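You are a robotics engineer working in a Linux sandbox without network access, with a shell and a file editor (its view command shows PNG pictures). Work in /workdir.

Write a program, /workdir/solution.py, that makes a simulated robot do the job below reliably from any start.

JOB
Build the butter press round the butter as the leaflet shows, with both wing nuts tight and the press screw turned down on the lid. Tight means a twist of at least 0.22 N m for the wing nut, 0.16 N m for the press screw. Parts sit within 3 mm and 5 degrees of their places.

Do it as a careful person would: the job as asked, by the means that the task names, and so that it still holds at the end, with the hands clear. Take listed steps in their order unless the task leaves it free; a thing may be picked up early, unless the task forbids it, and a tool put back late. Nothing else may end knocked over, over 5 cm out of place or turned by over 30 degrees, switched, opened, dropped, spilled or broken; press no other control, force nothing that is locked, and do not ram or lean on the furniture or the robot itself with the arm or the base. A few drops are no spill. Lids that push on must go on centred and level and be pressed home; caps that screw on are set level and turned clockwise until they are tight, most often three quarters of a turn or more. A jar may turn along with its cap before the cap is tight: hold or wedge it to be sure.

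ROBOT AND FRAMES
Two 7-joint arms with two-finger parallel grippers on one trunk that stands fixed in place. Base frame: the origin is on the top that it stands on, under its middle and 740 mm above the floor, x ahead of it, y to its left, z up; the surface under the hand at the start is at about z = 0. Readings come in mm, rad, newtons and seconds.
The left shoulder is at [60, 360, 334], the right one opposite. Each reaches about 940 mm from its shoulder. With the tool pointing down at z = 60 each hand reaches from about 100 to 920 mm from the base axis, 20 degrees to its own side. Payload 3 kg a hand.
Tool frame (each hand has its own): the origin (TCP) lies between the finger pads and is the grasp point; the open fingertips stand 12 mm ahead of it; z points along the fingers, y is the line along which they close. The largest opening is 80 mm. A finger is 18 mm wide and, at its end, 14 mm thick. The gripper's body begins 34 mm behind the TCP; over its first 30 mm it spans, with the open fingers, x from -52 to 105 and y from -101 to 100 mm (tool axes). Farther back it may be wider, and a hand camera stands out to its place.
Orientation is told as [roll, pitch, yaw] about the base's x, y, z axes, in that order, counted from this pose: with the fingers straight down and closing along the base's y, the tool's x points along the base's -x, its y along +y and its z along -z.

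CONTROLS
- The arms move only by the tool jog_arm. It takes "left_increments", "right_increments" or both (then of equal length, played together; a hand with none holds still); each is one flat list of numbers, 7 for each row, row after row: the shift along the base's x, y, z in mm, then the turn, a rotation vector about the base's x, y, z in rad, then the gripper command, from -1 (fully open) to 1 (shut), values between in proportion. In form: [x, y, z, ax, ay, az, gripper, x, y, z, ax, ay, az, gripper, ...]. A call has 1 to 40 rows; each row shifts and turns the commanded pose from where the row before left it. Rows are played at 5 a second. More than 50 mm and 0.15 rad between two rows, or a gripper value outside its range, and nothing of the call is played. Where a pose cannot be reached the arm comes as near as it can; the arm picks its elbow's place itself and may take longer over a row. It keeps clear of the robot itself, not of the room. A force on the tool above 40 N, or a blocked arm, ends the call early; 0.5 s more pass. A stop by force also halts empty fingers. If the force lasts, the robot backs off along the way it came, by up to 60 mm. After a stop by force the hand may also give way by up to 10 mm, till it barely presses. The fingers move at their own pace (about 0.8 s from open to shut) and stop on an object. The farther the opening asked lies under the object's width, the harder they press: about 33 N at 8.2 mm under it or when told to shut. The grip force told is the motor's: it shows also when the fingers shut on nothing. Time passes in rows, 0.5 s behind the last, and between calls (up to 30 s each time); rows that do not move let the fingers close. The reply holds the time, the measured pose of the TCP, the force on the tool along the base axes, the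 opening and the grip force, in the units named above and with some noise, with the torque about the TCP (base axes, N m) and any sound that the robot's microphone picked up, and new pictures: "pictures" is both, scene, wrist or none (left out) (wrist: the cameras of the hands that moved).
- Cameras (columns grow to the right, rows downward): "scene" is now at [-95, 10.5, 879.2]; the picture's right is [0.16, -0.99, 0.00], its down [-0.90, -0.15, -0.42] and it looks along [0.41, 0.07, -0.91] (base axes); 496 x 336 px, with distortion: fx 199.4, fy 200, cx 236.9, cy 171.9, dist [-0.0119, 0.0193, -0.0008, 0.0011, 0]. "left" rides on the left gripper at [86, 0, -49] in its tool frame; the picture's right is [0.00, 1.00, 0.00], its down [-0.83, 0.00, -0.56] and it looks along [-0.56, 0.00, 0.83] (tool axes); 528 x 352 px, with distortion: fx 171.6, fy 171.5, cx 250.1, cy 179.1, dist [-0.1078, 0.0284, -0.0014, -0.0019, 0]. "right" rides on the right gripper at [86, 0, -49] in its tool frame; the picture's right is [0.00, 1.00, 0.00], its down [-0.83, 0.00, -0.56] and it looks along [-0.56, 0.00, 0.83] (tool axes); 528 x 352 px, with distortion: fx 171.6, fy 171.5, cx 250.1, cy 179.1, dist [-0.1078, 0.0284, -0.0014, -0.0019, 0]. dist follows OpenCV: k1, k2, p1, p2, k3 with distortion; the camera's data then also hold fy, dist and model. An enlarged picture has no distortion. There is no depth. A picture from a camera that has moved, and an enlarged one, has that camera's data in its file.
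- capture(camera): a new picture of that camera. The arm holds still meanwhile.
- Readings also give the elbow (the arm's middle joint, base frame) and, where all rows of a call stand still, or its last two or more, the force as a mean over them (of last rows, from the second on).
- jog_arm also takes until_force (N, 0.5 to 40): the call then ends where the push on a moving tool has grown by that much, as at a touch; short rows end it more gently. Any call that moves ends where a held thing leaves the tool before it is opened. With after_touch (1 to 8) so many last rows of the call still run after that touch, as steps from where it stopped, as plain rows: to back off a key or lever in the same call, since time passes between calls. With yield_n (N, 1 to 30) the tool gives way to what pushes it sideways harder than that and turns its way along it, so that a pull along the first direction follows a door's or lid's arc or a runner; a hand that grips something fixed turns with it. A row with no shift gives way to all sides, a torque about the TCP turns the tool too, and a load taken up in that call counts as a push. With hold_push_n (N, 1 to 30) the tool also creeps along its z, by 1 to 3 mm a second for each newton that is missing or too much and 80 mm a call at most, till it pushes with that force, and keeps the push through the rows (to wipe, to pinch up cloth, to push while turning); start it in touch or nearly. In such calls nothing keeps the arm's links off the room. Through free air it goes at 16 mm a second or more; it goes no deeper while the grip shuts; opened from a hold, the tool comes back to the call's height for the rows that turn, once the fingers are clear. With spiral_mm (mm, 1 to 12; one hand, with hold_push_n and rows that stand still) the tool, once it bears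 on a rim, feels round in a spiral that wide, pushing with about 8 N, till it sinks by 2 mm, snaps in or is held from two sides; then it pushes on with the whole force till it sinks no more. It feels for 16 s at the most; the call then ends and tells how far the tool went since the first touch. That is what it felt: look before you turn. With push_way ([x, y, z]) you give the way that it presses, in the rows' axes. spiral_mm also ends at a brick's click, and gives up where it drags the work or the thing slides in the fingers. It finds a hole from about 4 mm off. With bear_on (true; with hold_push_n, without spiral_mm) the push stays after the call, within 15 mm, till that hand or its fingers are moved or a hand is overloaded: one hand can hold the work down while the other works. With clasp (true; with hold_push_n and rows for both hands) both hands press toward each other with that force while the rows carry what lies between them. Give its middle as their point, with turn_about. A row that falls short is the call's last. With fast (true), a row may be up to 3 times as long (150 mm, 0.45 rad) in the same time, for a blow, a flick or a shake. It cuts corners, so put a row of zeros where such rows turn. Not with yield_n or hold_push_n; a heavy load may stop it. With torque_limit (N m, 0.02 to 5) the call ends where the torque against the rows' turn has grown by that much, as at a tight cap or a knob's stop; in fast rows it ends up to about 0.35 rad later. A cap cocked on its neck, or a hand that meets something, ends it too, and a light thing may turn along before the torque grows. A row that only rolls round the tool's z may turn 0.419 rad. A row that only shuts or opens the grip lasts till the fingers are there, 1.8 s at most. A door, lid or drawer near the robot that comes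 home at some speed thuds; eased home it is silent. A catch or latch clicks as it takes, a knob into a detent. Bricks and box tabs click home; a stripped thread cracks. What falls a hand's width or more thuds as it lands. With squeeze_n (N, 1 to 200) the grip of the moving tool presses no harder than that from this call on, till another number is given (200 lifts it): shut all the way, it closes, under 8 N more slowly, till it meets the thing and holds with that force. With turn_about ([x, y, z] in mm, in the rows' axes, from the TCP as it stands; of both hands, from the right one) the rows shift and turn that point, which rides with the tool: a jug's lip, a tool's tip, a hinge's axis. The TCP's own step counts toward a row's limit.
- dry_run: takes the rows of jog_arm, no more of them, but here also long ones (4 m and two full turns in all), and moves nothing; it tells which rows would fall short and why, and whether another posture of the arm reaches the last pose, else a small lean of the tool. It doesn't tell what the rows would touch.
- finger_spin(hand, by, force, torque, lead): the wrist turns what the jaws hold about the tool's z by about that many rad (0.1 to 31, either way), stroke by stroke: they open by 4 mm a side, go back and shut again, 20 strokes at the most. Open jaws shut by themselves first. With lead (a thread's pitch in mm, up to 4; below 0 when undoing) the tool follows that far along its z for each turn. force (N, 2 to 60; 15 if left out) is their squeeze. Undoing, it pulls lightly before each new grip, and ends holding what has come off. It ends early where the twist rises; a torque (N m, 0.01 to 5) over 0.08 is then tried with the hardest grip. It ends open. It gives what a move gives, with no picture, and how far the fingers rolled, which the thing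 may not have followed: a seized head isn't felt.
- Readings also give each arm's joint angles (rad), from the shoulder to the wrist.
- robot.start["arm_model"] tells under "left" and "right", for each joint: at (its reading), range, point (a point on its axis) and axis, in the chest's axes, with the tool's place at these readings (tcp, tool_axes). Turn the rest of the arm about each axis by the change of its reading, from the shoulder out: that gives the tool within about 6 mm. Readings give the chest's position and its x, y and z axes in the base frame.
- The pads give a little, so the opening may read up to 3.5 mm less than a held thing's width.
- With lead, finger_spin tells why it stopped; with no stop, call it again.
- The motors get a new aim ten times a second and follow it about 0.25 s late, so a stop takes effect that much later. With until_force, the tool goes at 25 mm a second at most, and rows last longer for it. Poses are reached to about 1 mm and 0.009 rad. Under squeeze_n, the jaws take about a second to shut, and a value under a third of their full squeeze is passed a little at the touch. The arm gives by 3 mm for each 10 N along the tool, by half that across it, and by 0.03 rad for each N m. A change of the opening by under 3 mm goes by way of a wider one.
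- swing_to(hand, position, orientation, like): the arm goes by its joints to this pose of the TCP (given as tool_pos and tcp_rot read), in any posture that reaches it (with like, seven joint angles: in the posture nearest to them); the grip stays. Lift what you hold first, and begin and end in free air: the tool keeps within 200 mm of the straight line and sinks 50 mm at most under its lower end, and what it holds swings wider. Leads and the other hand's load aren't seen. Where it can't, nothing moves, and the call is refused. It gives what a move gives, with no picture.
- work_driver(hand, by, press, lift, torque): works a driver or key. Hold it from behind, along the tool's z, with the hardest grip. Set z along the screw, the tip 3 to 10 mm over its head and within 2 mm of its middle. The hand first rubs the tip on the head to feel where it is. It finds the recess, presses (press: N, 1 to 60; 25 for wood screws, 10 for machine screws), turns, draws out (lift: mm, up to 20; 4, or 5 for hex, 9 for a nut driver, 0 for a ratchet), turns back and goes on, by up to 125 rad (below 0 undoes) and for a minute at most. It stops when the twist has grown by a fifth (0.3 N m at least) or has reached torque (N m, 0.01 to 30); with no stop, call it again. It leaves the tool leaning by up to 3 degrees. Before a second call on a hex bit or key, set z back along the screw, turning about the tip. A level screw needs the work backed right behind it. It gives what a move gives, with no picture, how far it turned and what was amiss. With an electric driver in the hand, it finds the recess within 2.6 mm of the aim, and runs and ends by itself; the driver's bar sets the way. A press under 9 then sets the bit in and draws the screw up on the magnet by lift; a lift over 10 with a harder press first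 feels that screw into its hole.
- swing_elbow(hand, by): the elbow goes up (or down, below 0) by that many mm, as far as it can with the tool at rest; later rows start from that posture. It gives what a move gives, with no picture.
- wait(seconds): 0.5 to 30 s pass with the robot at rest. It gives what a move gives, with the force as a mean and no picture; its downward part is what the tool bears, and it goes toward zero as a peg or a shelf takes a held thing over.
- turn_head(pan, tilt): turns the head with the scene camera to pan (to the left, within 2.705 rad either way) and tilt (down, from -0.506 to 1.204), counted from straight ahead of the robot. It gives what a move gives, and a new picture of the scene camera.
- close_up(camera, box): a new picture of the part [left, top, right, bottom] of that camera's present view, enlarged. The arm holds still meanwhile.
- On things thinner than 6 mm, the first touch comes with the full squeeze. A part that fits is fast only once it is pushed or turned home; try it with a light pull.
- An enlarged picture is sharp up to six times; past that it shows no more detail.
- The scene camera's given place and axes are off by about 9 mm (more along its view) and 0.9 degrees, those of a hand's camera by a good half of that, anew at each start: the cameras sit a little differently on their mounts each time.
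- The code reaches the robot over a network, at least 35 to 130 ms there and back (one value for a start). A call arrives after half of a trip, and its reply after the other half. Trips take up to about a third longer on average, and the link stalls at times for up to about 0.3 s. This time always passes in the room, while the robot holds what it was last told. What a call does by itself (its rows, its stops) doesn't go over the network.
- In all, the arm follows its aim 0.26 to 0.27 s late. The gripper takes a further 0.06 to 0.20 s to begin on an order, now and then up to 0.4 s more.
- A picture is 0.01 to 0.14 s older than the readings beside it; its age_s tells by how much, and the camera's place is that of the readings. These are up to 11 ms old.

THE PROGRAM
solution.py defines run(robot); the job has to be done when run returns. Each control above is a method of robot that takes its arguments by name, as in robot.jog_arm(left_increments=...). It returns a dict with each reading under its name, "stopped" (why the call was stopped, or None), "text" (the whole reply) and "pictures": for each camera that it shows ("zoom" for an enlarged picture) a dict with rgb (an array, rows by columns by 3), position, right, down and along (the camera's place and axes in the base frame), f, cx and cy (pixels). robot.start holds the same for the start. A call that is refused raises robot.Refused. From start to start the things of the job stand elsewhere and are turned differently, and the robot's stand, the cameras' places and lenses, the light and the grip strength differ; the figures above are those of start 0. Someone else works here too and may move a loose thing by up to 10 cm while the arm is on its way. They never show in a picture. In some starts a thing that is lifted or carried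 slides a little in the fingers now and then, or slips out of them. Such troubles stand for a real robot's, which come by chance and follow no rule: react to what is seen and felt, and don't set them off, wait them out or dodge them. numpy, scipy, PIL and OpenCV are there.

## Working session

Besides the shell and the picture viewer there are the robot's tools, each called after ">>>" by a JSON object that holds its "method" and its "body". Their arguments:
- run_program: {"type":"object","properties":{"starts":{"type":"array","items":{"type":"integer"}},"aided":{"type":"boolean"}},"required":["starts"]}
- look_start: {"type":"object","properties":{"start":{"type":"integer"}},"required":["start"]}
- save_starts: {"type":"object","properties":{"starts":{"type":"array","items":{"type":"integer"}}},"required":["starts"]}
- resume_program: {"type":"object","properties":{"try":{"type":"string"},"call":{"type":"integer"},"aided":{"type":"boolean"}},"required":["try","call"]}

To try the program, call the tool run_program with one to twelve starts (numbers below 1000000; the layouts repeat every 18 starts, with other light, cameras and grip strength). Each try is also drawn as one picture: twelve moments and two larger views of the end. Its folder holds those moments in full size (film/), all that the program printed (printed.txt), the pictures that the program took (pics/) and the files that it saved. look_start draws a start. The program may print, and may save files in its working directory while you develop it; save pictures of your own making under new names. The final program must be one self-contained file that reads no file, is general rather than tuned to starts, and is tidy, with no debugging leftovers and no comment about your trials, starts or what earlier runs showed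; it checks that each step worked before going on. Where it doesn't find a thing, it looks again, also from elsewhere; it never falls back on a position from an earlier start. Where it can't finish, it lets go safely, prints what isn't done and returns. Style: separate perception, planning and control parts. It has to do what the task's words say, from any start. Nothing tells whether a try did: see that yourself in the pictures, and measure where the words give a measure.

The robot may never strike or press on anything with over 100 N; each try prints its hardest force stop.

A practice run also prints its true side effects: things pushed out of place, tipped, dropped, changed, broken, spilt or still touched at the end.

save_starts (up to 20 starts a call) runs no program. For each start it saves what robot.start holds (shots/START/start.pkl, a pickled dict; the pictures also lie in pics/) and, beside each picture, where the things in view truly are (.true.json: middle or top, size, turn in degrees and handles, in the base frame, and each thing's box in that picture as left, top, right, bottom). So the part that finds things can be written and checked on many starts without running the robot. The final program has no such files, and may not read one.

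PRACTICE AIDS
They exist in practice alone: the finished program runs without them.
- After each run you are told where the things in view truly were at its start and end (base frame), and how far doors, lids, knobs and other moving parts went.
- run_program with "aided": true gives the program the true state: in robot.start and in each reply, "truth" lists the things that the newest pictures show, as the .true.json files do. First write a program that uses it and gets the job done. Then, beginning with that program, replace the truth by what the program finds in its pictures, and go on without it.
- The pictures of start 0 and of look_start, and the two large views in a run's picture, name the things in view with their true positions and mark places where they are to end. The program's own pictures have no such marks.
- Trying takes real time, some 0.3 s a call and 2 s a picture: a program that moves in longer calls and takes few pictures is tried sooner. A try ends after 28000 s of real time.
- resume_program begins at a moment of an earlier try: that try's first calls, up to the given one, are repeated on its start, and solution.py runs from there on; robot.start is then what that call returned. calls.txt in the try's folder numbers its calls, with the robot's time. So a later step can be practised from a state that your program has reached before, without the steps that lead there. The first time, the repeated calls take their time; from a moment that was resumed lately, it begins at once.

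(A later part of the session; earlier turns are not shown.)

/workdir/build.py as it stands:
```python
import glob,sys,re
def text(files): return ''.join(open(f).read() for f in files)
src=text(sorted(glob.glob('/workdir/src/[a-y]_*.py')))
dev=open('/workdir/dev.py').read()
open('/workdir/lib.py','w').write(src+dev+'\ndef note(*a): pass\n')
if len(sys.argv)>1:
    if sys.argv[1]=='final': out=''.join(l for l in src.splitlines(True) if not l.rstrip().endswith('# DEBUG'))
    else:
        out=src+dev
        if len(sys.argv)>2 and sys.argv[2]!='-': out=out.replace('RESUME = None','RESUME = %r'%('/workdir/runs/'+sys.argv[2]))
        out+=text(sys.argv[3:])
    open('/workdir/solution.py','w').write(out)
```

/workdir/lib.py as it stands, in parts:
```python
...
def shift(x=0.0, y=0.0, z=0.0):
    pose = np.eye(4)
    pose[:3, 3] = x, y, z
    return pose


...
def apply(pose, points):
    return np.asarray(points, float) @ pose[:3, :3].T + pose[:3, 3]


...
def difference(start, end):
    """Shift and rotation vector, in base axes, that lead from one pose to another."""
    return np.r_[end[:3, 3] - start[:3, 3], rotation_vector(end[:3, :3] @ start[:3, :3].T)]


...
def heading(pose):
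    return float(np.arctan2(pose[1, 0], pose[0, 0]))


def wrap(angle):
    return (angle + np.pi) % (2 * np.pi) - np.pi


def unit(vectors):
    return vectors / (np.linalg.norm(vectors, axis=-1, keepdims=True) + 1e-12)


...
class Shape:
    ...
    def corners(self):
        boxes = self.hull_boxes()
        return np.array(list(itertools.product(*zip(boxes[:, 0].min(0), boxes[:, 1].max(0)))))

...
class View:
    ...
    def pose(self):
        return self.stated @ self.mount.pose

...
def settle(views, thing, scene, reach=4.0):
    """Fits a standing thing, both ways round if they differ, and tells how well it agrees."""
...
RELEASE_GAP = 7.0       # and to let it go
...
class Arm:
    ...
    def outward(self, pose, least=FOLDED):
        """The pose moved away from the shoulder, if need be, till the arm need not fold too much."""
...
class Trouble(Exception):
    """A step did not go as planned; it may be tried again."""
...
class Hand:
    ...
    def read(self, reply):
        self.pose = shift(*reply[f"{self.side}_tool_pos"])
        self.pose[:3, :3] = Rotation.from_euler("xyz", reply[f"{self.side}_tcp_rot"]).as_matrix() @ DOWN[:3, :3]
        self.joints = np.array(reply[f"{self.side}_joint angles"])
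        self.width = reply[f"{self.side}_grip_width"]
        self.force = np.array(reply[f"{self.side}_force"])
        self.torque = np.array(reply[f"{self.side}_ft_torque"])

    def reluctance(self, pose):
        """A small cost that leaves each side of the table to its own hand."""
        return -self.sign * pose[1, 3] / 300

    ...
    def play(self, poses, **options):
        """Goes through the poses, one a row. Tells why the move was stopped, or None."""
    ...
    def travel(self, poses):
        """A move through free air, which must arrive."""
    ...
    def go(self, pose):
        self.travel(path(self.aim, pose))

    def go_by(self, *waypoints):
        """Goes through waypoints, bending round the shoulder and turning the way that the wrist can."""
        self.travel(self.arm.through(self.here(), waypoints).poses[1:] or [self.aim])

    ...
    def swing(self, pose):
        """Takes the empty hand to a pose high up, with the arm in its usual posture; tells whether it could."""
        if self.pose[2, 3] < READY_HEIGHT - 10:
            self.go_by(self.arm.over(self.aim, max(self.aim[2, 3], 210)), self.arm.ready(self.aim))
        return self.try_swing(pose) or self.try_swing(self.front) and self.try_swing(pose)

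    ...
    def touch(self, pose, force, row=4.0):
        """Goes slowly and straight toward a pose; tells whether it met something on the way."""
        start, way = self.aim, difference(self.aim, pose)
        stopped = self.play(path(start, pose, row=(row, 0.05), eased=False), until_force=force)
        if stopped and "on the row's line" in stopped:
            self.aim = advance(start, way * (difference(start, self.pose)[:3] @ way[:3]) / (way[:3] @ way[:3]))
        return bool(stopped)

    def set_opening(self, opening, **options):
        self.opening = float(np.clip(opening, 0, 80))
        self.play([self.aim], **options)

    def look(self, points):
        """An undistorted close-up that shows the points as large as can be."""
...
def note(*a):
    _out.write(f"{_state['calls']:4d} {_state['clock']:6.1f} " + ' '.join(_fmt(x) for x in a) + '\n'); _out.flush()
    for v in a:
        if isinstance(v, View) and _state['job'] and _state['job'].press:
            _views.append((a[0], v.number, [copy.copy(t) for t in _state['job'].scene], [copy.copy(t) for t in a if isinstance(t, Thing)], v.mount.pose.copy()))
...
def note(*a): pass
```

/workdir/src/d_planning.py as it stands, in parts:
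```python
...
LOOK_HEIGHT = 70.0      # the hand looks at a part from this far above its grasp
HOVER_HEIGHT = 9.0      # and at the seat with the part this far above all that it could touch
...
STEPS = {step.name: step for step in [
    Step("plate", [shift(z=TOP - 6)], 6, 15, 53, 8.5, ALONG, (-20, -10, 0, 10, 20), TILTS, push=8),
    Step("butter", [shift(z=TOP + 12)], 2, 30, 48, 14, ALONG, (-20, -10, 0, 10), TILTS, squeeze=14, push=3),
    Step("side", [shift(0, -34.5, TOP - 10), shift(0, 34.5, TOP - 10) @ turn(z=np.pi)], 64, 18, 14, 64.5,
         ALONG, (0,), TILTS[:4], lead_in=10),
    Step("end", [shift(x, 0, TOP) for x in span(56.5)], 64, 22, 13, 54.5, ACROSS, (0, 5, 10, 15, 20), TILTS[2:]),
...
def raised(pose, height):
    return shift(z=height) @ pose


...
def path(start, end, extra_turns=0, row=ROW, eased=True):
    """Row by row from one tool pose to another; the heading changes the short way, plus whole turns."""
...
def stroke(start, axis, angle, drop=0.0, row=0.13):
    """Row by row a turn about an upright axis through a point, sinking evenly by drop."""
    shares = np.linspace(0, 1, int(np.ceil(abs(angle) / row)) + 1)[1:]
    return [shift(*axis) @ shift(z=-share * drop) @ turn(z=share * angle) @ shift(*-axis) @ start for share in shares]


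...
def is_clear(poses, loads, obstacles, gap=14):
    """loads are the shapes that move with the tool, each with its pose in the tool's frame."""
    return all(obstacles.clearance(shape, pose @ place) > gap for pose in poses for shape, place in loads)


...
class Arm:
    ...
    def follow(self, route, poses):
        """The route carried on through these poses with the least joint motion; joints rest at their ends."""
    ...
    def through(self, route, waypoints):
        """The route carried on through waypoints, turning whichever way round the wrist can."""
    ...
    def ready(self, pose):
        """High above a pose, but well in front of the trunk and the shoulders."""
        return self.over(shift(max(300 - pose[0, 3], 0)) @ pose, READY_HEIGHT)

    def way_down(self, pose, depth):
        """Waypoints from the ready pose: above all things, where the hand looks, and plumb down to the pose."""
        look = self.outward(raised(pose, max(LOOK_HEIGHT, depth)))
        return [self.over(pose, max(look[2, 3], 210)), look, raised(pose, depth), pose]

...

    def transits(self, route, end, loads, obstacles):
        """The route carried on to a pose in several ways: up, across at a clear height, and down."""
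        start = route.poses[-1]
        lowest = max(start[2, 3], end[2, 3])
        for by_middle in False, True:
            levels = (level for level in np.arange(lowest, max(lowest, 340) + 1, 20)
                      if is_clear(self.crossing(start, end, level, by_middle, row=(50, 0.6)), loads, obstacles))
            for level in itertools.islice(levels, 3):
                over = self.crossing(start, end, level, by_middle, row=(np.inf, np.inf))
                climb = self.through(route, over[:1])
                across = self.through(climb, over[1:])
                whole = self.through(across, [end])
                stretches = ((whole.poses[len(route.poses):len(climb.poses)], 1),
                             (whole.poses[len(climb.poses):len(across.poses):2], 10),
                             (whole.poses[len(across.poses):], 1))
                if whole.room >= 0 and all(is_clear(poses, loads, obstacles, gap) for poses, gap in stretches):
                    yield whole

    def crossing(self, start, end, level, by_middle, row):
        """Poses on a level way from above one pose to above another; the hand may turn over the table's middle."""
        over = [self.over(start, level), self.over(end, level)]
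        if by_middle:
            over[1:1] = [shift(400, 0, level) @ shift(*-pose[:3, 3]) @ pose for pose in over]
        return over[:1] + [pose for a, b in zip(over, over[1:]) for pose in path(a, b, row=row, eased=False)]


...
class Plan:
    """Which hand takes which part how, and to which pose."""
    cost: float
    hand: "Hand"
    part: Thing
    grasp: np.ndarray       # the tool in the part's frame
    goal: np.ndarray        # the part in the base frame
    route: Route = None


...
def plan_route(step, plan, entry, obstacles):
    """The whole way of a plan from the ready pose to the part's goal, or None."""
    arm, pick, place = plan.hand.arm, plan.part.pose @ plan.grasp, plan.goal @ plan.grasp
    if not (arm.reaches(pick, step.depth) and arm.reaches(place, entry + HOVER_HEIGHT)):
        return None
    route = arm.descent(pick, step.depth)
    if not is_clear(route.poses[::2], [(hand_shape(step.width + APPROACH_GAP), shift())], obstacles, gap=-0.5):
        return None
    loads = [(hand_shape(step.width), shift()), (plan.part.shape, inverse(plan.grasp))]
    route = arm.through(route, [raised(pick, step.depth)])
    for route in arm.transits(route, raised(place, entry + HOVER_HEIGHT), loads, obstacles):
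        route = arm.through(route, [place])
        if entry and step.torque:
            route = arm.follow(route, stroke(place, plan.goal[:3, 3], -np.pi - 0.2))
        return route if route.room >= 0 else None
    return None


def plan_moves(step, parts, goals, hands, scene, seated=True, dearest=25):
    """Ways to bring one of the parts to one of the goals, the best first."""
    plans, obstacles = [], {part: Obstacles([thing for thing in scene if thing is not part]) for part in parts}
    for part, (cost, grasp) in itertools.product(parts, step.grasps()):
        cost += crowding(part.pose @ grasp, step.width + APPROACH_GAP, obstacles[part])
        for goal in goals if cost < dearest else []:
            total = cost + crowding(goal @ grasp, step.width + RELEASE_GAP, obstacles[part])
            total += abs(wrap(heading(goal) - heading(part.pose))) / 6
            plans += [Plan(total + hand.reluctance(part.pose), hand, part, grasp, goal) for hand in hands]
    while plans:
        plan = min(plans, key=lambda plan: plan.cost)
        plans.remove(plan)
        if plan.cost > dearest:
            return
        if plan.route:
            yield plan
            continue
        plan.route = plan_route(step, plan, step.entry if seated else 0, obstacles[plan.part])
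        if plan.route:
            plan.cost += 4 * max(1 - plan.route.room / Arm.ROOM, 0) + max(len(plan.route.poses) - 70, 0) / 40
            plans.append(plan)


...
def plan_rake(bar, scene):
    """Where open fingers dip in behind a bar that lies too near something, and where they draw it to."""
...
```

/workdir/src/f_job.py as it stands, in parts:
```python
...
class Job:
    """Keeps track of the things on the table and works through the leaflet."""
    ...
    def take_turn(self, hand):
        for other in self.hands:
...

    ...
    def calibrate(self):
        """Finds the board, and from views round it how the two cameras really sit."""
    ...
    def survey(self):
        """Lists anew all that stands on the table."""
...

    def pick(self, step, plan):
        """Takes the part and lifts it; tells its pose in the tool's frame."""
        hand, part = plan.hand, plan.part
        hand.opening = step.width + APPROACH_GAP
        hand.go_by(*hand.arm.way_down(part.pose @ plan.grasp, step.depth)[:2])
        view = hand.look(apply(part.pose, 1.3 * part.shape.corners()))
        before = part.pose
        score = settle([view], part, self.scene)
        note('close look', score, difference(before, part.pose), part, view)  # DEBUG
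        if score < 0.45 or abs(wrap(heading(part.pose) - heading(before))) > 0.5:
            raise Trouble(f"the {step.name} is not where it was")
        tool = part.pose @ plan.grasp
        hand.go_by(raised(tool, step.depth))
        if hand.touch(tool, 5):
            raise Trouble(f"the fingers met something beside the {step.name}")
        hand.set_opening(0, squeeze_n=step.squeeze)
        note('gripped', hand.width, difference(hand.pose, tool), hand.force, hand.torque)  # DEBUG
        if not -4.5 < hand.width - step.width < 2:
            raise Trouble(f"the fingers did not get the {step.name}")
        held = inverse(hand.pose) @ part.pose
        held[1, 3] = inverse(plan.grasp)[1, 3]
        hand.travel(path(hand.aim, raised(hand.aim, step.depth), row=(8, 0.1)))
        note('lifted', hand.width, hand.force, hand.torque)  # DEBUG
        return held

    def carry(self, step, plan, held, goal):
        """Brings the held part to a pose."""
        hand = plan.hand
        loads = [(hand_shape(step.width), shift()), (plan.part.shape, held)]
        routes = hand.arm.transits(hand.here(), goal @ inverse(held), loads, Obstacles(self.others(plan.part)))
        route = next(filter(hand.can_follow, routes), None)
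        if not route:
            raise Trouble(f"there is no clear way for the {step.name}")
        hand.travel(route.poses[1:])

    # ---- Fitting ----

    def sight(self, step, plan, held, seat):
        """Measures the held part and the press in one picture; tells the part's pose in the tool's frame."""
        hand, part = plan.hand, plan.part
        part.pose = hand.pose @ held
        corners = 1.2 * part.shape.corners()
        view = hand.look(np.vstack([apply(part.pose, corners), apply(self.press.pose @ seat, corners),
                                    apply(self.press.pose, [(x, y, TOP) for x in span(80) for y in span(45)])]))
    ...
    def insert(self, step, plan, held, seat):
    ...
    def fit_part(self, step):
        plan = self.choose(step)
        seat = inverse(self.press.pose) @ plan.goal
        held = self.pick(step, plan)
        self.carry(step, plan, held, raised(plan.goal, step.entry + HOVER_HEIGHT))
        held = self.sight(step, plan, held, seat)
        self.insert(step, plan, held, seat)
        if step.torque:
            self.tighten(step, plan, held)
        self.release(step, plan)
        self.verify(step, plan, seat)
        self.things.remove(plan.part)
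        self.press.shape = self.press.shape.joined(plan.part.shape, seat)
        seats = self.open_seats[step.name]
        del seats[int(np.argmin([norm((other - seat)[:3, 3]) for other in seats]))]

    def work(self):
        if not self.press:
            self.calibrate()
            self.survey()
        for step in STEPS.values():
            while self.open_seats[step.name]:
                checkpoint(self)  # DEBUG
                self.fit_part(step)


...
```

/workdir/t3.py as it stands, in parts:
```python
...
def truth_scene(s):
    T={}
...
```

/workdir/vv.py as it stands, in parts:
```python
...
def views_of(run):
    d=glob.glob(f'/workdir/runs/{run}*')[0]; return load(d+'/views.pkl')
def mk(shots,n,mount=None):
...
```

View /workdir/tmp/a.png

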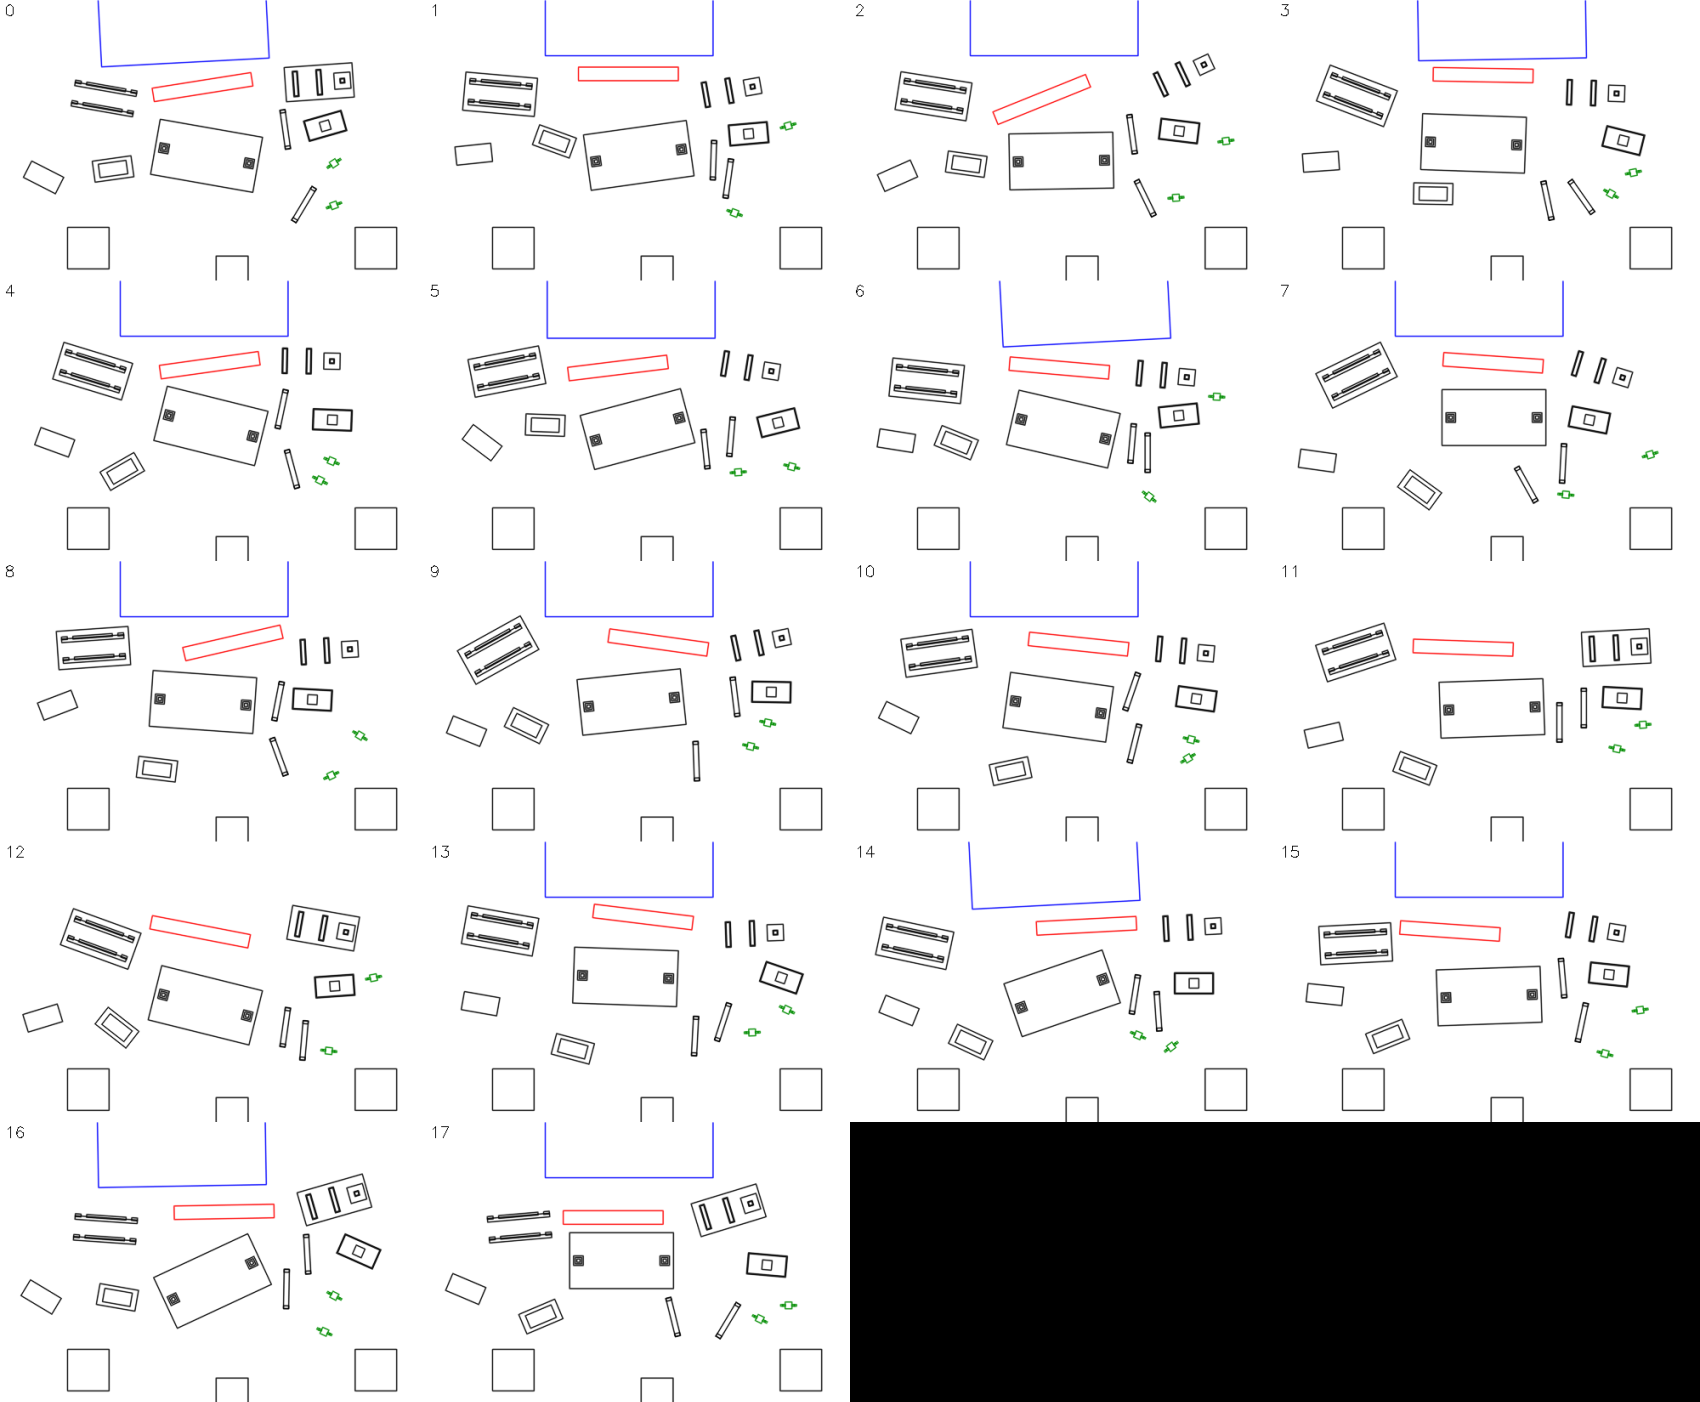

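```bash
cd /workdir && python - <<'EOF'
p='src/d_planning.py'; s=open(p).read()
a=s.index("    def transits(self"); b=s.index("    def crossing(self")
s=s[:a]+'''    def transit(self, route, end, loads, obstacles):
        """The route carried on to a pose: up, across at a clear height, and down. Also its waypoints."""
        start = route.poses[-1]
        lowest = max(start[2, 3], end[2, 3])
        for by_middle in False, True:
            levels = (level for level in np.arange(lowest, max(lowest, 340) + 1, 20)
                      if is_clear(self.crossing(start, end, level, by_middle, row=(50, 0.6)), loads, obstacles))
            for level in itertools.islice(levels, 3):
                over = self.crossing(start, end, level, by_middle, row=(np.inf, np.inf))
                climb = self.through(route, over[:1])
                across = self.through(climb, over[1:])
                whole = self.through(across, [end])
                stretches = ((whole.poses[len(route.poses):len(climb.poses)], 1),
                             (whole.poses[len(climb.poses):len(across.poses):2], 10),
                             (whole.poses[len(across.poses):], 1))
                if whole.room >= 0 and all(is_clear(poses, loads, obstacles, gap) for poses, gap in stretches):
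                    return whole, over + [end]
        return None, []

'''+s[b:]
a=s.index("    for route in arm.transits("); b=s.index("def plan_moves(")
s=s[:a]+'''    route, plan.waypoints = arm.transit(route, raised(place, entry + HOVER_HEIGHT), loads, obstacles)
    route = route and arm.through(route, [place])
    if route and entry and step.torque:
        route = arm.follow(route, stroke(place, plan.goal[:3, 3], -np.pi - 0.2))
    return route if route and route.room >= 0 else None


'''+s[b:]
s=s.replace("    route: Route = None\n","    route: Route = None     # from the ready pose to the goal\n    waypoints: list = None  # from the lifted part to above the goal\n")
open(p,'w').write(s)
p='src/f_job.py'; s=open(p).read()
a=s.index("    def carry(self"); b=s.index("    # ---- Fitting")
s=s[:a]+'''    def rake(self, bar):
        """Draws the crossbar away from the leaflet, where that leaves the hand no room to take it."""
        rake = plan_rake(bar, self.scene)
        if not rake:
            return
        hand = min(self.hands, key=lambda hand: hand.reluctance(bar.pose))
        self.take_turn(hand)
        if not hand.swing(hand.arm.ready(rake[0])):
            raise Trouble("the arm cannot swing to the crossbar")
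        hand.opening = 70
        hand.go_by(*(shift(-40) @ pose for pose in hand.arm.way_down(rake[0], 25)[:2]))
        self.look_closely(hand, bar)
        dip, end = plan_rake(bar, self.scene) or rake
        hand.go(raised(dip, 25))
        if hand.touch(dip, 4):
            raise Trouble("the fingers met something behind the crossbar")
        stopped = hand.touch(end, 6)
        note('raked', stopped, difference(dip, hand.pose))  # DEBUG
        bar.pose = shift(*(hand.aim - dip)[:3, 3] - 4 * unit((end - dip)[:3, 3])) @ bar.pose
        hand.go(shift(*3 * unit((dip - end)[:3, 3])) @ hand.aim)
        hand.go(raised(hand.aim, LOOK_HEIGHT))
        self.look_closely(hand, bar)

'''+s[b:]
s=s.replace('''        view = hand.look(apply(part.pose, 1.3 * part.shape.corners()))
        before = part.pose
        score = settle([view], part, self.scene)
        note('close look', score, difference(before, part.pose), part, view)  # DEBUG
        if score < 0.45 or abs(wrap(heading(part.pose) - heading(before))) > 0.5:
            raise Trouble(f"the {step.name} is not where it was")
''','''        self.look_closely(hand, part)
''')
s=s.replace('''    def pick(self, step, plan):''','''    def look_closely(self, hand, part):
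        view = hand.look(apply(part.pose, 1.3 * part.shape.corners()))
        before = part.pose
        score = settle([view], part, self.scene)
        note('close look', score, difference(before, part.pose)[:2], part, view)  # DEBUG
        if score < 0.45 or abs(wrap(heading(part.pose) - heading(before))) > 0.5:
            raise Trouble(f"the {part.name} is not where it was")

    def pick(self, step, plan):''')
s=s.replace("        self.carry(step, plan, held, raised(plan.goal, step.entry + HOVER_HEIGHT))\n","        plan.hand.go_by(*plan.waypoints)\n")
s=s.replace('''        for step in STEPS.values():
''','''        for step in STEPS.values():
            if step.name == "butter" and self.open_seats["butter"]:
                self.rake(next(thing for thing in self.things if thing.name == "crossbar"))
''')
s=s.replace("        note('lifted', hand.width, hand.force, hand.torque)  # DEBUG\n","")
s=s.replace("difference(hand.pose, tool), hand.force, hand.torque)","difference(hand.pose, tool)[:3])")
open(p,'w').write(s)
EOF
cat > x2.py <<'EOF'

_work=Job.work
def _w(self):
    if not self.press:
        self.calibrate(); self.survey()
        if abs(self.press.pose[1,3]-78)<14 and heading(self.press.pose)%np.pi<1.45:
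            for n in 'plate butter side end clamp lid'.split(): self.open_seats[n]=[]
            self.rake(next(thing for thing in self.things if thing.name == "crossbar"))
    _work(self)
Job.work=_w
EOF
python build.py dev - x2.py; python - <<'EOF'
import sys; sys.path.insert(0,'/workdir')
from t3 import *
for s in (1,12): print([(t['centre'],t['yaw']) for t in truth_scene(s) if t['name']=='press board'])
EOF
```

```text
[([292.0, 46.0, 79.0], -82.0)]
[([271.0, 67.0, 79.0], -104.0)]
```

>>> {"method": "run_program", "body": {"starts": [1,12], "aided": true}}

```text
start 1: the program ran to its end; ended at 503 s after 270 calls; force stops 0; side effects: press nut0 is still touched; press bar is still touched; picture: runs/015_start1/film.png
truly, at the start (base frame, mm): press board middle [292.0, 46.0, 79.0], turned -82.0 degrees; pattern plate middle [327.0, 257.0, 9.0], turned -110.0 degrees; butter block middle [295.0, 459.0, 24.0], turned -84.0 degrees; long mould side middle [419.0, 395.0, 45.0], turned -95.0 degrees; short mould end middle [444.0, -122.0, 40.0], turned -80.0 degrees; brass clamp middle [280.0, -141.0, 18.0], turned -92.0 degrees; long mould side middle [471.0, 391.0, 45.0], turned -95.0 degrees; short mould end middle [454.0, -181.0, 40.0], turned -80.0 degrees; brass clamp middle [234.0, -178.0, 18.0], turned -98.0 degrees; pressing lid middle [346.0, -229.0, 17.0], turned -85.0 degrees; crossbar middle [496.0, 72.0, 11.0], turned -90.0 degrees; wing nut middle [148.0, -194.0, 11.0], turned -110.0 degrees; wing nut middle [366.0, -328.0, 11.0], turned -74.0 degrees; press screw middle [464.0, -239.0, 44.0], turned -80.0 degrees; leaflet middle [638.0, 70.0, 133.0], turned -90.0 degrees; grooved block middle [445.0, 393.0,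 9.0], turned -95.0 degrees
truly, at the end (base frame, mm): press board middle [290.0, 54.0, 89.0], turned -84.0 degrees; pattern plate middle [290.0, 51.0, 41.0], turned -84.0 degrees; long mould side middle [256.0, 49.0, 64.0], turned -84.0 degrees; short mould end middle [297.0, -3.0, 74.0], turned -83.0 degrees; brass clamp middle [298.0, -14.0, 96.0], turned -83.0 degrees; long mould side middle [325.0, 56.0, 64.0], turned 97.0 degrees; short mould end middle [284.0, 108.0, 65.0], turned -83.0 degrees; brass clamp middle [282.0, 123.0, 86.0], turned -83.0 degrees; pressing lid middle [290.0, 56.0, 107.0], turned -83.0 degrees; crossbar middle [290.0, 60.0, 147.0], turned -84.0 degrees; wing nut middle [301.0, -47.0, 181.0], turned -174.0 degrees; wing nut middle [366.0, -328.0, 11.0], turned -74.0 degrees; press screw middle [464.0, -239.0, 44.0], turned -80.0 degrees; holding block middle [454.0, -181.0, 12.0], turned -80.0 degrees; leaflet middle [638.0, 70.0, 133.0], turned -90.0 degrees; mill box middle [207.0, -740.0, 77.0], turned -90.0 degrees
FAILED Trouble('the arm fell short')

start 12: the program ran to its end; ended at 113 s after 59 calls; force stops 0; side effects: press bar is still touched; picture: runs/015_start12/film.png
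truly, at the start (base frame, mm): press board middle [271.0, 67.0, 79.0], turned -104.0 degrees; pattern plate middle [215.0, 288.0, 9.0], turned -128.0 degrees; butter block middle [239.0, 474.0, 24.0], turned -73.0 degrees; long mould side middle [413.0, 338.0, 45.0], turned -110.0 degrees; short mould end middle [474.0, -168.0, 40.0], turned -100.0 degrees; brass clamp middle [216.0, -133.0, 18.0], turned -98.0 degrees; long mould side middle [461.0, 320.0, 45.0], turned -110.0 degrees; short mould end middle [464.0, -228.0, 40.0], turned -100.0 degrees; brass clamp middle [183.0, -180.0, 18.0], turned -95.0 degrees; pressing lid middle [319.0, -257.0, 17.0], turned -86.0 degrees; crossbar middle [455.0, 80.0, 11.0], turned -101.0 degrees; wing nut middle [157.0, -242.0, 11.0], turned -96.0 degrees; wing nut middle [340.0, -354.0, 11.0], turned -79.0 degrees; press screw middle [454.0, -285.0, 44.0], turned -100.0 degrees; grooved block middle [437.0, 329.0, 9.0], turned -110.0 degrees; holding block middle [464.0, -228.0, 12.0], turned -100.0 degrees
truly, at the end (base frame, mm): press board middle [271.0, 67.0, 79.0], turned -104.0 degrees; pattern plate middle [215.0, 288.0, 9.0], turned -128.0 degrees; butter block middle [239.0, 474.0, 24.0], turned -73.0 degrees; long mould side middle [413.0, 338.0, 45.0], turned -110.0 degrees; short mould end middle [474.0, -168.0, 40.0], turned -100.0 degrees; brass clamp middle [216.0, -133.0, 18.0], turned -98.0 degrees; long mould side middle [461.0, 320.0, 45.0], turned -110.0 degrees; short mould end middle [464.0, -228.0, 40.0], turned -100.0 degrees; brass clamp middle [183.0, -180.0, 18.0], turned -95.0 degrees; pressing lid middle [319.0, -257.0, 17.0], turned -86.0 degrees; crossbar middle [271.0, 65.0, 169.0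], turned -105.0 degrees; wing nut middle [157.0, -242.0, 11.0], turned -96.0 degrees; wing nut middle [340.0, -354.0, 11.0], turned -79.0 degrees; press screw middle [454.0, -285.0, 44.0], turned -100.0 degrees; grooved block middle [437.0, 329.0, 9.0], turned -110.0 degrees; mill box middle [207.0, -740.0, 77.0], turned -90.0 degrees
FAILED Trouble('the crossbar does not go in')
```

```bash
cd /workdir && ./lg 015_start12 0 9999 420 | head -70
```

```text
   4    9.2 swing left [0.52 0.53 0.18](-2 1 -1) [-0.11 -0.00 0.12 0.00 -0.01 -0.00 0.01]
  19   40.9 calibrated [0.75 0.79 0.78 0.77 0.81 0.82] [[-1.08 -2.91 -0.81](5 8 -2) [5.1 1.27 1.17](9 -11 -3)] <board [271.0 66.6 -0.00] 75.5 err [-0.02 -0.42 -0.00] -0.5 t0>
  24   48.8 swing right [-0.74 -0.76 0.21](-0 2 -3) [0.15 -0.00 -0.15 -0.00 -0.01 -0.00 0.01]
  30   57.5 rake 10.0 [-11.8 2.22 0.00]
  33   73.1 close look 0.75 [0.22 1.19] <crossbar [455.6 80.5 -0.00] 79.3 err [0.57 0.51 -1.00] 0.3 t0> v33
  33   73.1 rake 10.0 [-11.8 2.23 -0.00]
  36   78.5 raked False [-14.9 2.36 0.80](2 -0 1)
  39   80.9 close look 0.78 [1.81 -0.31] <crossbar [445.6 82.4 -0.00] 79.1 err [-0.42 0.44 -1.00] 0.1 t0> v39
  42   87.6 plan crossbar left -0.26 [0.00 0.00 15.0] 0.00 0.37
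  44   90.5 close look 0.73 [0.36 0.03] <crossbar [445.9 82.5 -0.00] 79.1 err [-0.05 0.46 -1.00] 0.1 t0> v44
  47   95.6 gripped 33.8 [0.25 -0.64 -0.00]
  50  101.3 sight 0.00 [0.00 0.00 0.00](0 0 0) 0.82 [0.82 -0.04 -1.14](0 -16 0) v50 <crossbar [270.7 67.3 167.5] 75.6 err [0.69 1.41 0.53] -0.4 t0> <board [271.0 66.6 -0.00] 75.5 err [-0.02 -0.42 -0.00] -0.5 t0>
  53  105.5 insert [0.22 -0.42 33.1](-4 5 -2) [0.50 1.10 0.40] [-0.14 0.04 0.01]
  55  108.2 insert [0.12 -0.22 33.0](-6 6 -2) [-0.40 0.00 0.30] [-0.11 0.03 0.01]
  57  110.8 insert [-0.38 -0.82 33.0](-6 6 -2) [-0.60 -0.90 -0.10] [-0.13 0.03 -0.03]
  59  113.5 insert [-0.08 -0.42 33.0](-4 5 -2) [-0.30 0.30 0.10] [-0.07 0.02 -0.02]
    _work(self)
<run_path>.Trouble: the crossbar does not go in

  59  113.5 END 176.3 15.2
```

```bash
cd /workdir && ./lg 015_start1/ 31 9999 150 | grep -E 'insert|plan|rake|stop|short| no |refused|dry' ; ./lg 015_start1/ 225 9999 900 | grep -E 'sight|verify|stroke|grip|close'; python vv.py 015_start12 50 50r; cp tmp/a.png tmp/b.png
```

```text
grep: /workdir/runs/015_start1/calls.txt/log.txt: Not a directory
grep: /workdir/runs/015_start1/calls.txt/log.txt: Not a directory
```

View /workdir/tmp/b.png

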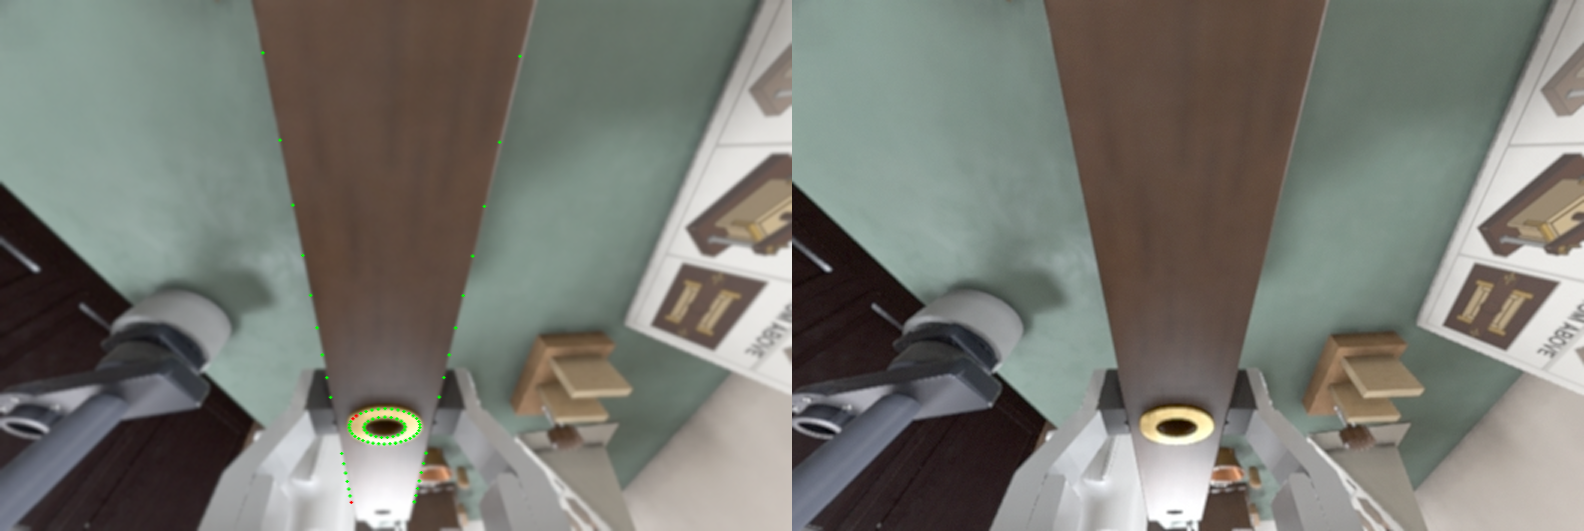

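```bash
cd /workdir && sed -i 's/d=$(ls -d \/workdir\/runs\/$1\* | head -1)/d=$(ls -d \/workdir\/runs\/$1 \/workdir\/runs\/$1* 2>\/dev\/null | head -1)/' lg; sed -i "s|d=glob.glob(f'/workdir/runs/{run}\*')\[0\]|d=sorted(glob.glob(f'/workdir/runs/{run}*'))[0]|" vv.py; ./lg 015_start1 31 9999 110 | grep -E 'insert|plan|rake|stop|short| no |refused|dry' | grep -v stroke ; ./lg 015_start1 225 9999 800 | grep -E 'sight|verify|stroke|grip|close'
```

```text
  33   75.9 plan plate right 2.31 [10.0 0.00 21.8] 0.15 0.81
  45   95.0 insert [-0.19 -0.38 0.10](-0 -2 -1) [-0.30 -2.60 1.20] [0.01 0.02 -0.04]
  49   98.5 rake 8.5 [-44.0 -0.02 -0.00]
  54  112.2 rake 8.7 [-44.0 0.15 -0.00]
  57  118.9 raked True [-40.9 0.02 -0.22](0 3 -1)
  63  128.4 plan butter left 4.5 [10.0 0.00 28.3] 0.30 0.00
  75  154.3 insert [0.29 -0.06 -0.59](-3 2 -1) [1.40 -0.30 -1.40] [0.02 0.04 -0.02]
  82  164.2 plan side left -0.89 [0.00 0.00 76.5] 0.00 0.33
  95  187.1 insert [-0.42 0.79 3.2](3 3 -3) [-0.40 0.80 -1.40] [0.12 0.03 0.02]
  98  190.2 insert [-0.02 -0.51 -0.72](-1 -0 -1) [-0.60 -0.60 0.70] [0.04 0.01 -0.01]
 105  200.5 plan side left -0.43 [0.00 0.00 76.5] 0.00 0.40
 119  227.0 insert [0.34 0.09 0.41](-1 3 -2) [-0.10 0.40 0.90] [-0.02 0.02 0.00]
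 127  241.4 plan end right 2.11 [0.00 -15.0 69.8] 0.60 0.86
 139  263.1 insert [0.41 1.14 0.65](-3 -3 1) [-0.40 0.00 -0.40] [0.00 0.02 -0.04]
 146  271.8 plan end right 2.30 [0.00 15.0 69.8] 0.60 0.95
 158  294.7 insert [0.84 0.51 -0.74](4 -2 -2) [1.80 0.60 -0.60] [0.02 -0.17 0.00]
 165  303.2 plan clamp right 2.51 [0.00 -15.0 45.1] 0.60 0.36
 177  323.5 insert [1.01 -0.03 0.73](-2 -0 2) [1.00 -0.50 -0.50] [-0.01 -0.05 0.01]
 185  338.3 plan clamp left 5.2 [0.00 35.0 45.1] 0.60 0.87
 197  356.8 insert [0.08 0.71 1.09](-3 -1 -2) [-0.50 -0.80 0.80] [-0.03 0.00 0.01]
 205  371.8 plan lid right -0.75 [0.00 0.00 28.0] 0.00 0.15
 217  391.6 insert [0.61 -0.93 -0.74](1 -0 0) [-0.10 -0.10 -0.30] [-0.02 0.02 0.01]
 225  405.9 plan crossbar left 1.46 [0.00 0.00 15.0] 0.00 0.56
 237  425.9 insert [-0.44 -0.56 0.05](-4 2 1) [-0.20 -0.50 0.20] [-0.04 -0.02 0.03]
 244  435.2 plan nut left 0.86 [0.00 0.00 13.5] 0.00 0.43
 255  454.3 insert [-0.02 -0.05 10.8](0 -1 -1) [-1.10 0.20 0.50] [-0.01 0.01 -0.02]
 268  500.6 stop stopped in row 9 (left hand): the torque grew by the amount asked; the commanded pose is now 
stopped in row 9 (left hand): the torque grew by the amount asked; the commanded pose is now the measured one
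 270  503.1 short [0.20 -2.40 6.7](-2 -4 -2) [0.68 0.04 0.35 2.50 0.01 0.58 -0.48]
<run_path>.Trouble: the arm fell short
 227  408.8 close look 0.84 [0.53 -0.47] <crossbar [459.8 71.1 -0.00] 89.5 err [0.85 0.10 -1.00] -0.5 t0> v227
 230  413.3 gripped 34.2 [-0.05 0.40 0.20]
 233  418.9 sight 0.00 [0.00 0.00 0.00](0 0 0) 0.81 [-0.85 0.36 -0.15](3 -4 7) v233 <crossbar [294.7 45.7 166.6] 97.9 err [0.72 -0.25 -0.35] -0.1 t0> <board [292.7 45.4 0.00] 98.3 err [0.67 -0.58 -0.00] 0.3 t0>
 241  429.8 verify 0.83 [-0.23 0.35 0.60](-3 -2 11) v241 <crossbar [292.6 45.3 126.5] 98.7 err [0.55 0.24 -0.54] -0.3 t0> <board [292.8 45.6 -0.14] 98.1 err [0.86 -0.45 -0.14] 0.1 t0>
 246  438.6 close look 0.86 [-0.02 -1.70] <nut [149.0 -194.3 0.00] 69.5 err [1.00 -0.31 0.00] -0.5 t0> v246
 249  443.0 gripped 16.8 [-0.10 -0.51 1.20]
 252  450.4 sight 0.64 [0.38 1.04 0.08](-0 1 -1) 0.87 [0.51 0.46 -0.31](0 34 13) v252 <nut [307.0 -62.2 166.1] 142.2 err [0.26 0.52 0.11] -0.8 t0> <board [293.2 46.6 0.08] 98.0 err [1.25 0.64 0.08] -0.0 t0>
 256  459.9 stroke 0 [308.4 -61.7 165.1] 2.51 [-2.70 -2.80 4.3] [0.03 0.05 0.04] 16.8 None clock: 459.9
left_grip_width: 16.8
left_gripper_force: 21.3
right_grip_width: 31.3
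right_gripper_force: 0.0
 260  473.9 stroke 1 [311.1 -61.8 163.5] 2.51 [3.1 -9.8 5.1] [-0.07 0.07 0.03] 16.8 None clock: 473.9
left_grip_width: 16.8
left_gripper_force: 20.9
right_grip_width: 31.3
right_gripper_force: 0.0
 264  489.2 stroke 2 [305.6 -56.7 159.8] 2.51 [-1.50 -11.2 5.7] [-0.03 0.02 0.12] 16.6 None clock: 489.2
left_grip_width: 16.6
left_gripper_force: 20.9
right_grip_width: 31.3
right_gripper_force: 0.0
 268  500.6 stroke 3 [301.4 -48.2 152.4] -1.50 [-0.90 -0.20 0.30] [-0.02 -0.01 0.14] 34.5 stopped in row 9 (left hand): the torque grew by the amount asked; the commanded pose is now the measured one clock: 500.6
left_grip_width: 34.5
left_gripper_force: 16.3
right_grip_width: 31.3
right_gripper_force: 0.0
```

View /workdir/runs/015_start1/film.png

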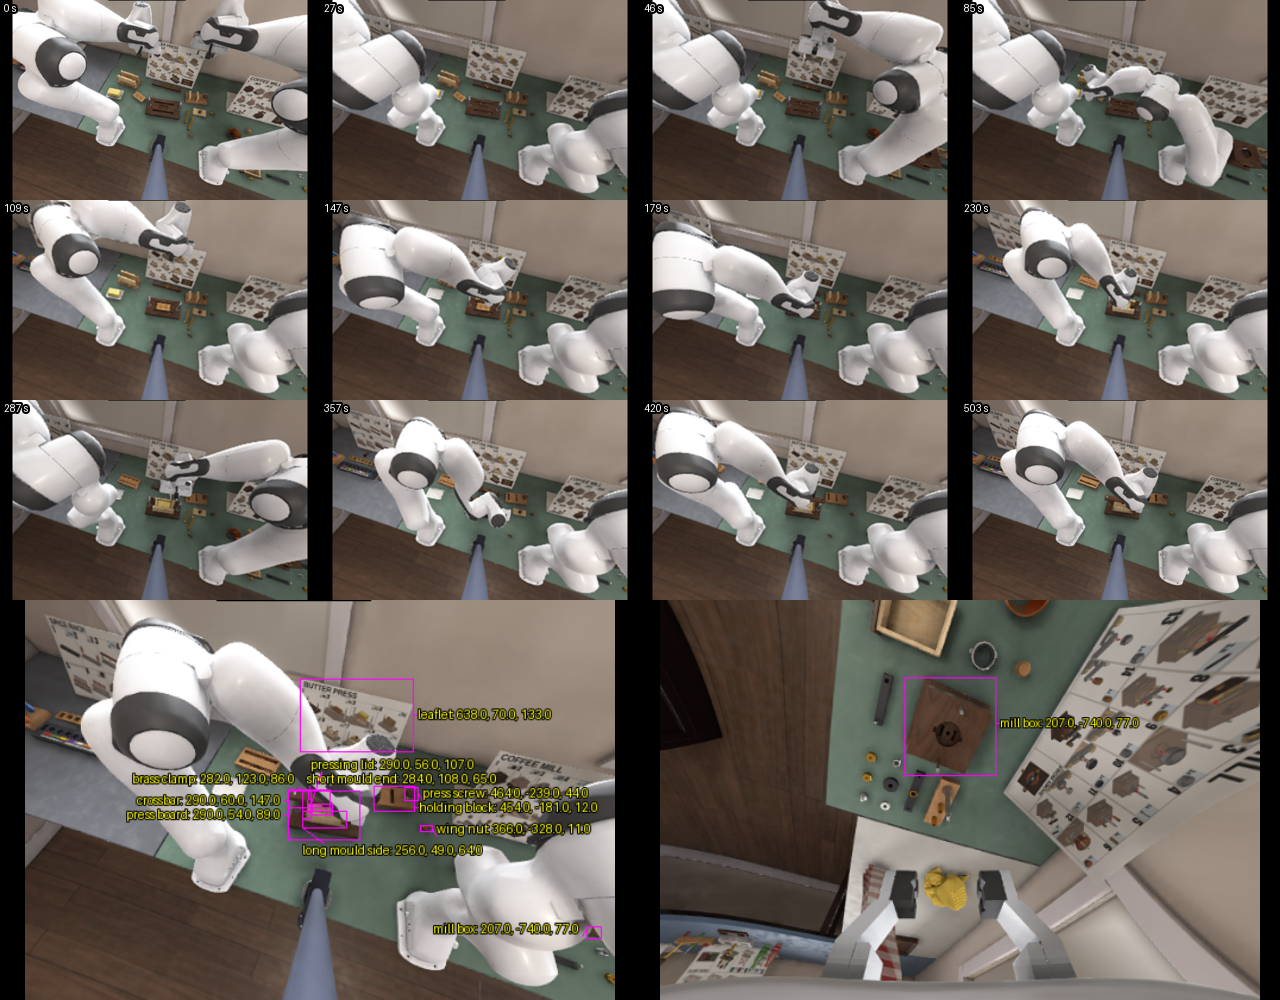

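```bash
cd /workdir && cat > x3.py <<'EOF'

def _t(self, step, plan, held):
    hand = plan.hand
    axis = (hand.aim @ held)[:3, 3]; total=0
    for count in range(16):
        for k in range(4):
            stopped = hand.play(stroke(hand.aim, axis, -np.pi/4, row=.1), torque_limit=step.torque)
            total+=45
            hand.play([hand.aim]*3)
            f,t=hand.force,hand.torque
            z=hand.pose[2,3]
            if not stopped and f[2]<2.5: hand.play([raised(hand.aim,(f[2]-4)*.3)]*3)
            note('turn', total, (hand.pose@held)[:3,3]-[*axis[:2],0], f, t[2], hand.force[2], hand.width, bool(stopped))
            if stopped: break
        if stopped: break
        hand.set_opening(52)
        hand.travel(stroke(hand.aim, axis, np.pi, row=0.4))
        hand.set_opening(0); hand.play([hand.aim]*3); note('regrip',hand.force,hand.width)
    hand.set_opening(60)
    hand.go(raised(hand.aim,35))
    note('img',hand.look(apply(shift(*axis),[(-30,-30,-20),(30,30,20),(30,-30,0),(-30,30,0)])))
Job.tighten=_t
def _r(self, step, plan):
    hand=plan.hand
    if not step.torque: hand.set_opening(step.width + RELEASE_GAP)
    hand.travel(path(hand.aim, raised(hand.aim, step.depth), row=(8, 0.1)))
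    hand.go_by(hand.arm.outward(raised(hand.aim, 40)))
Job.release=_r
EOF
python build.py dev 015_start1/state241.pkl x3.py
```

```text
(no output)
```

>>> {"method": "resume_program", "body": {"try": "015_start1", "call": 241, "aided": true}}

```text
start 1: the program ran to its end; ended at 431 s after 1 calls; force stops 0; side effects: none; picture: runs/016_start1/film.png
truly, at the start (base frame, mm): press board middle [292.0, 46.0, 79.0], turned -82.0 degrees; pattern plate middle [327.0, 257.0, 9.0], turned -110.0 degrees; butter block middle [295.0, 459.0, 24.0], turned -84.0 degrees; long mould side middle [419.0, 395.0, 45.0], turned -95.0 degrees; short mould end middle [444.0, -122.0, 40.0], turned -80.0 degrees; brass clamp middle [280.0, -141.0, 18.0], turned -92.0 degrees; long mould side middle [471.0, 391.0, 45.0], turned -95.0 degrees; short mould end middle [454.0, -181.0, 40.0], turned -80.0 degrees; brass clamp middle [234.0, -178.0, 18.0], turned -98.0 degrees; pressing lid middle [346.0, -229.0, 17.0], turned -85.0 degrees; crossbar middle [496.0, 72.0, 11.0], turned -90.0 degrees; wing nut middle [148.0, -194.0, 11.0], turned -110.0 degrees; wing nut middle [366.0, -328.0, 11.0], turned -74.0 degrees; press screw middle [464.0, -239.0, 44.0], turned -80.0 degrees; leaflet middle [638.0, 70.0, 133.0], turned -90.0 degrees; grooved block middle [445.0, 393.0, 9.0], turned -95.0 degrees
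truly, at the end (base frame, mm): press board middle [292.0, 46.0, 79.0], turned -82.0 degrees; pattern plate middle [293.0, 45.0, 31.0], turned -82.0 degrees; butter block middle [293.0, 45.0, 60.0], turned 98.0 degrees; long mould side middle [249.0, 36.0, 59.0], turned -82.0 degrees; short mould end middle [306.0, -9.0, 65.0], turned -81.0 degrees; brass clamp middle [319.0, -21.0, 68.0], turned -81.0 degrees; long mould side middle [330.0, 52.0, 55.0], turned 98.0 degrees; short mould end middle [284.0, 102.0, 66.0], turned -73.0 degrees; brass clamp middle [297.0, 120.0, 68.0], turned -79.0 degrees; pressing lid middle [295.0, 46.0, 108.0], turned -80.0 degrees; crossbar middle [485.0, 71.0, 11.0], turned -90.0 degrees; wing nut middle [148.0, -194.0, 11.0], turned -110.0 degrees; wing nut middle [366.0, -328.0, 11.0], turned -74.0 degrees; press screw middle [464.0, -239.0, 44.0], turned -80.0 degrees; mill box middle [207.0, -740.0, 77.0], turned -90.0 degrees; burr spindle middle [269.0, -890.0, 80.0], turned -90.0 degrees
FAILED Trouble('the arm fell short')
```

```bash
cd /workdir && ./lg 016 0 9999 150 | cut -c1-5,13- | head -120
```

```text
 242 short [-1.10 -2.84 -11.9](3 -3 4) [0.73 -0.49 0.16 2.53 0.09 1.10 -0.59]
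<run_rouble: the arm fell short

 242 END 3.7 2.33
```

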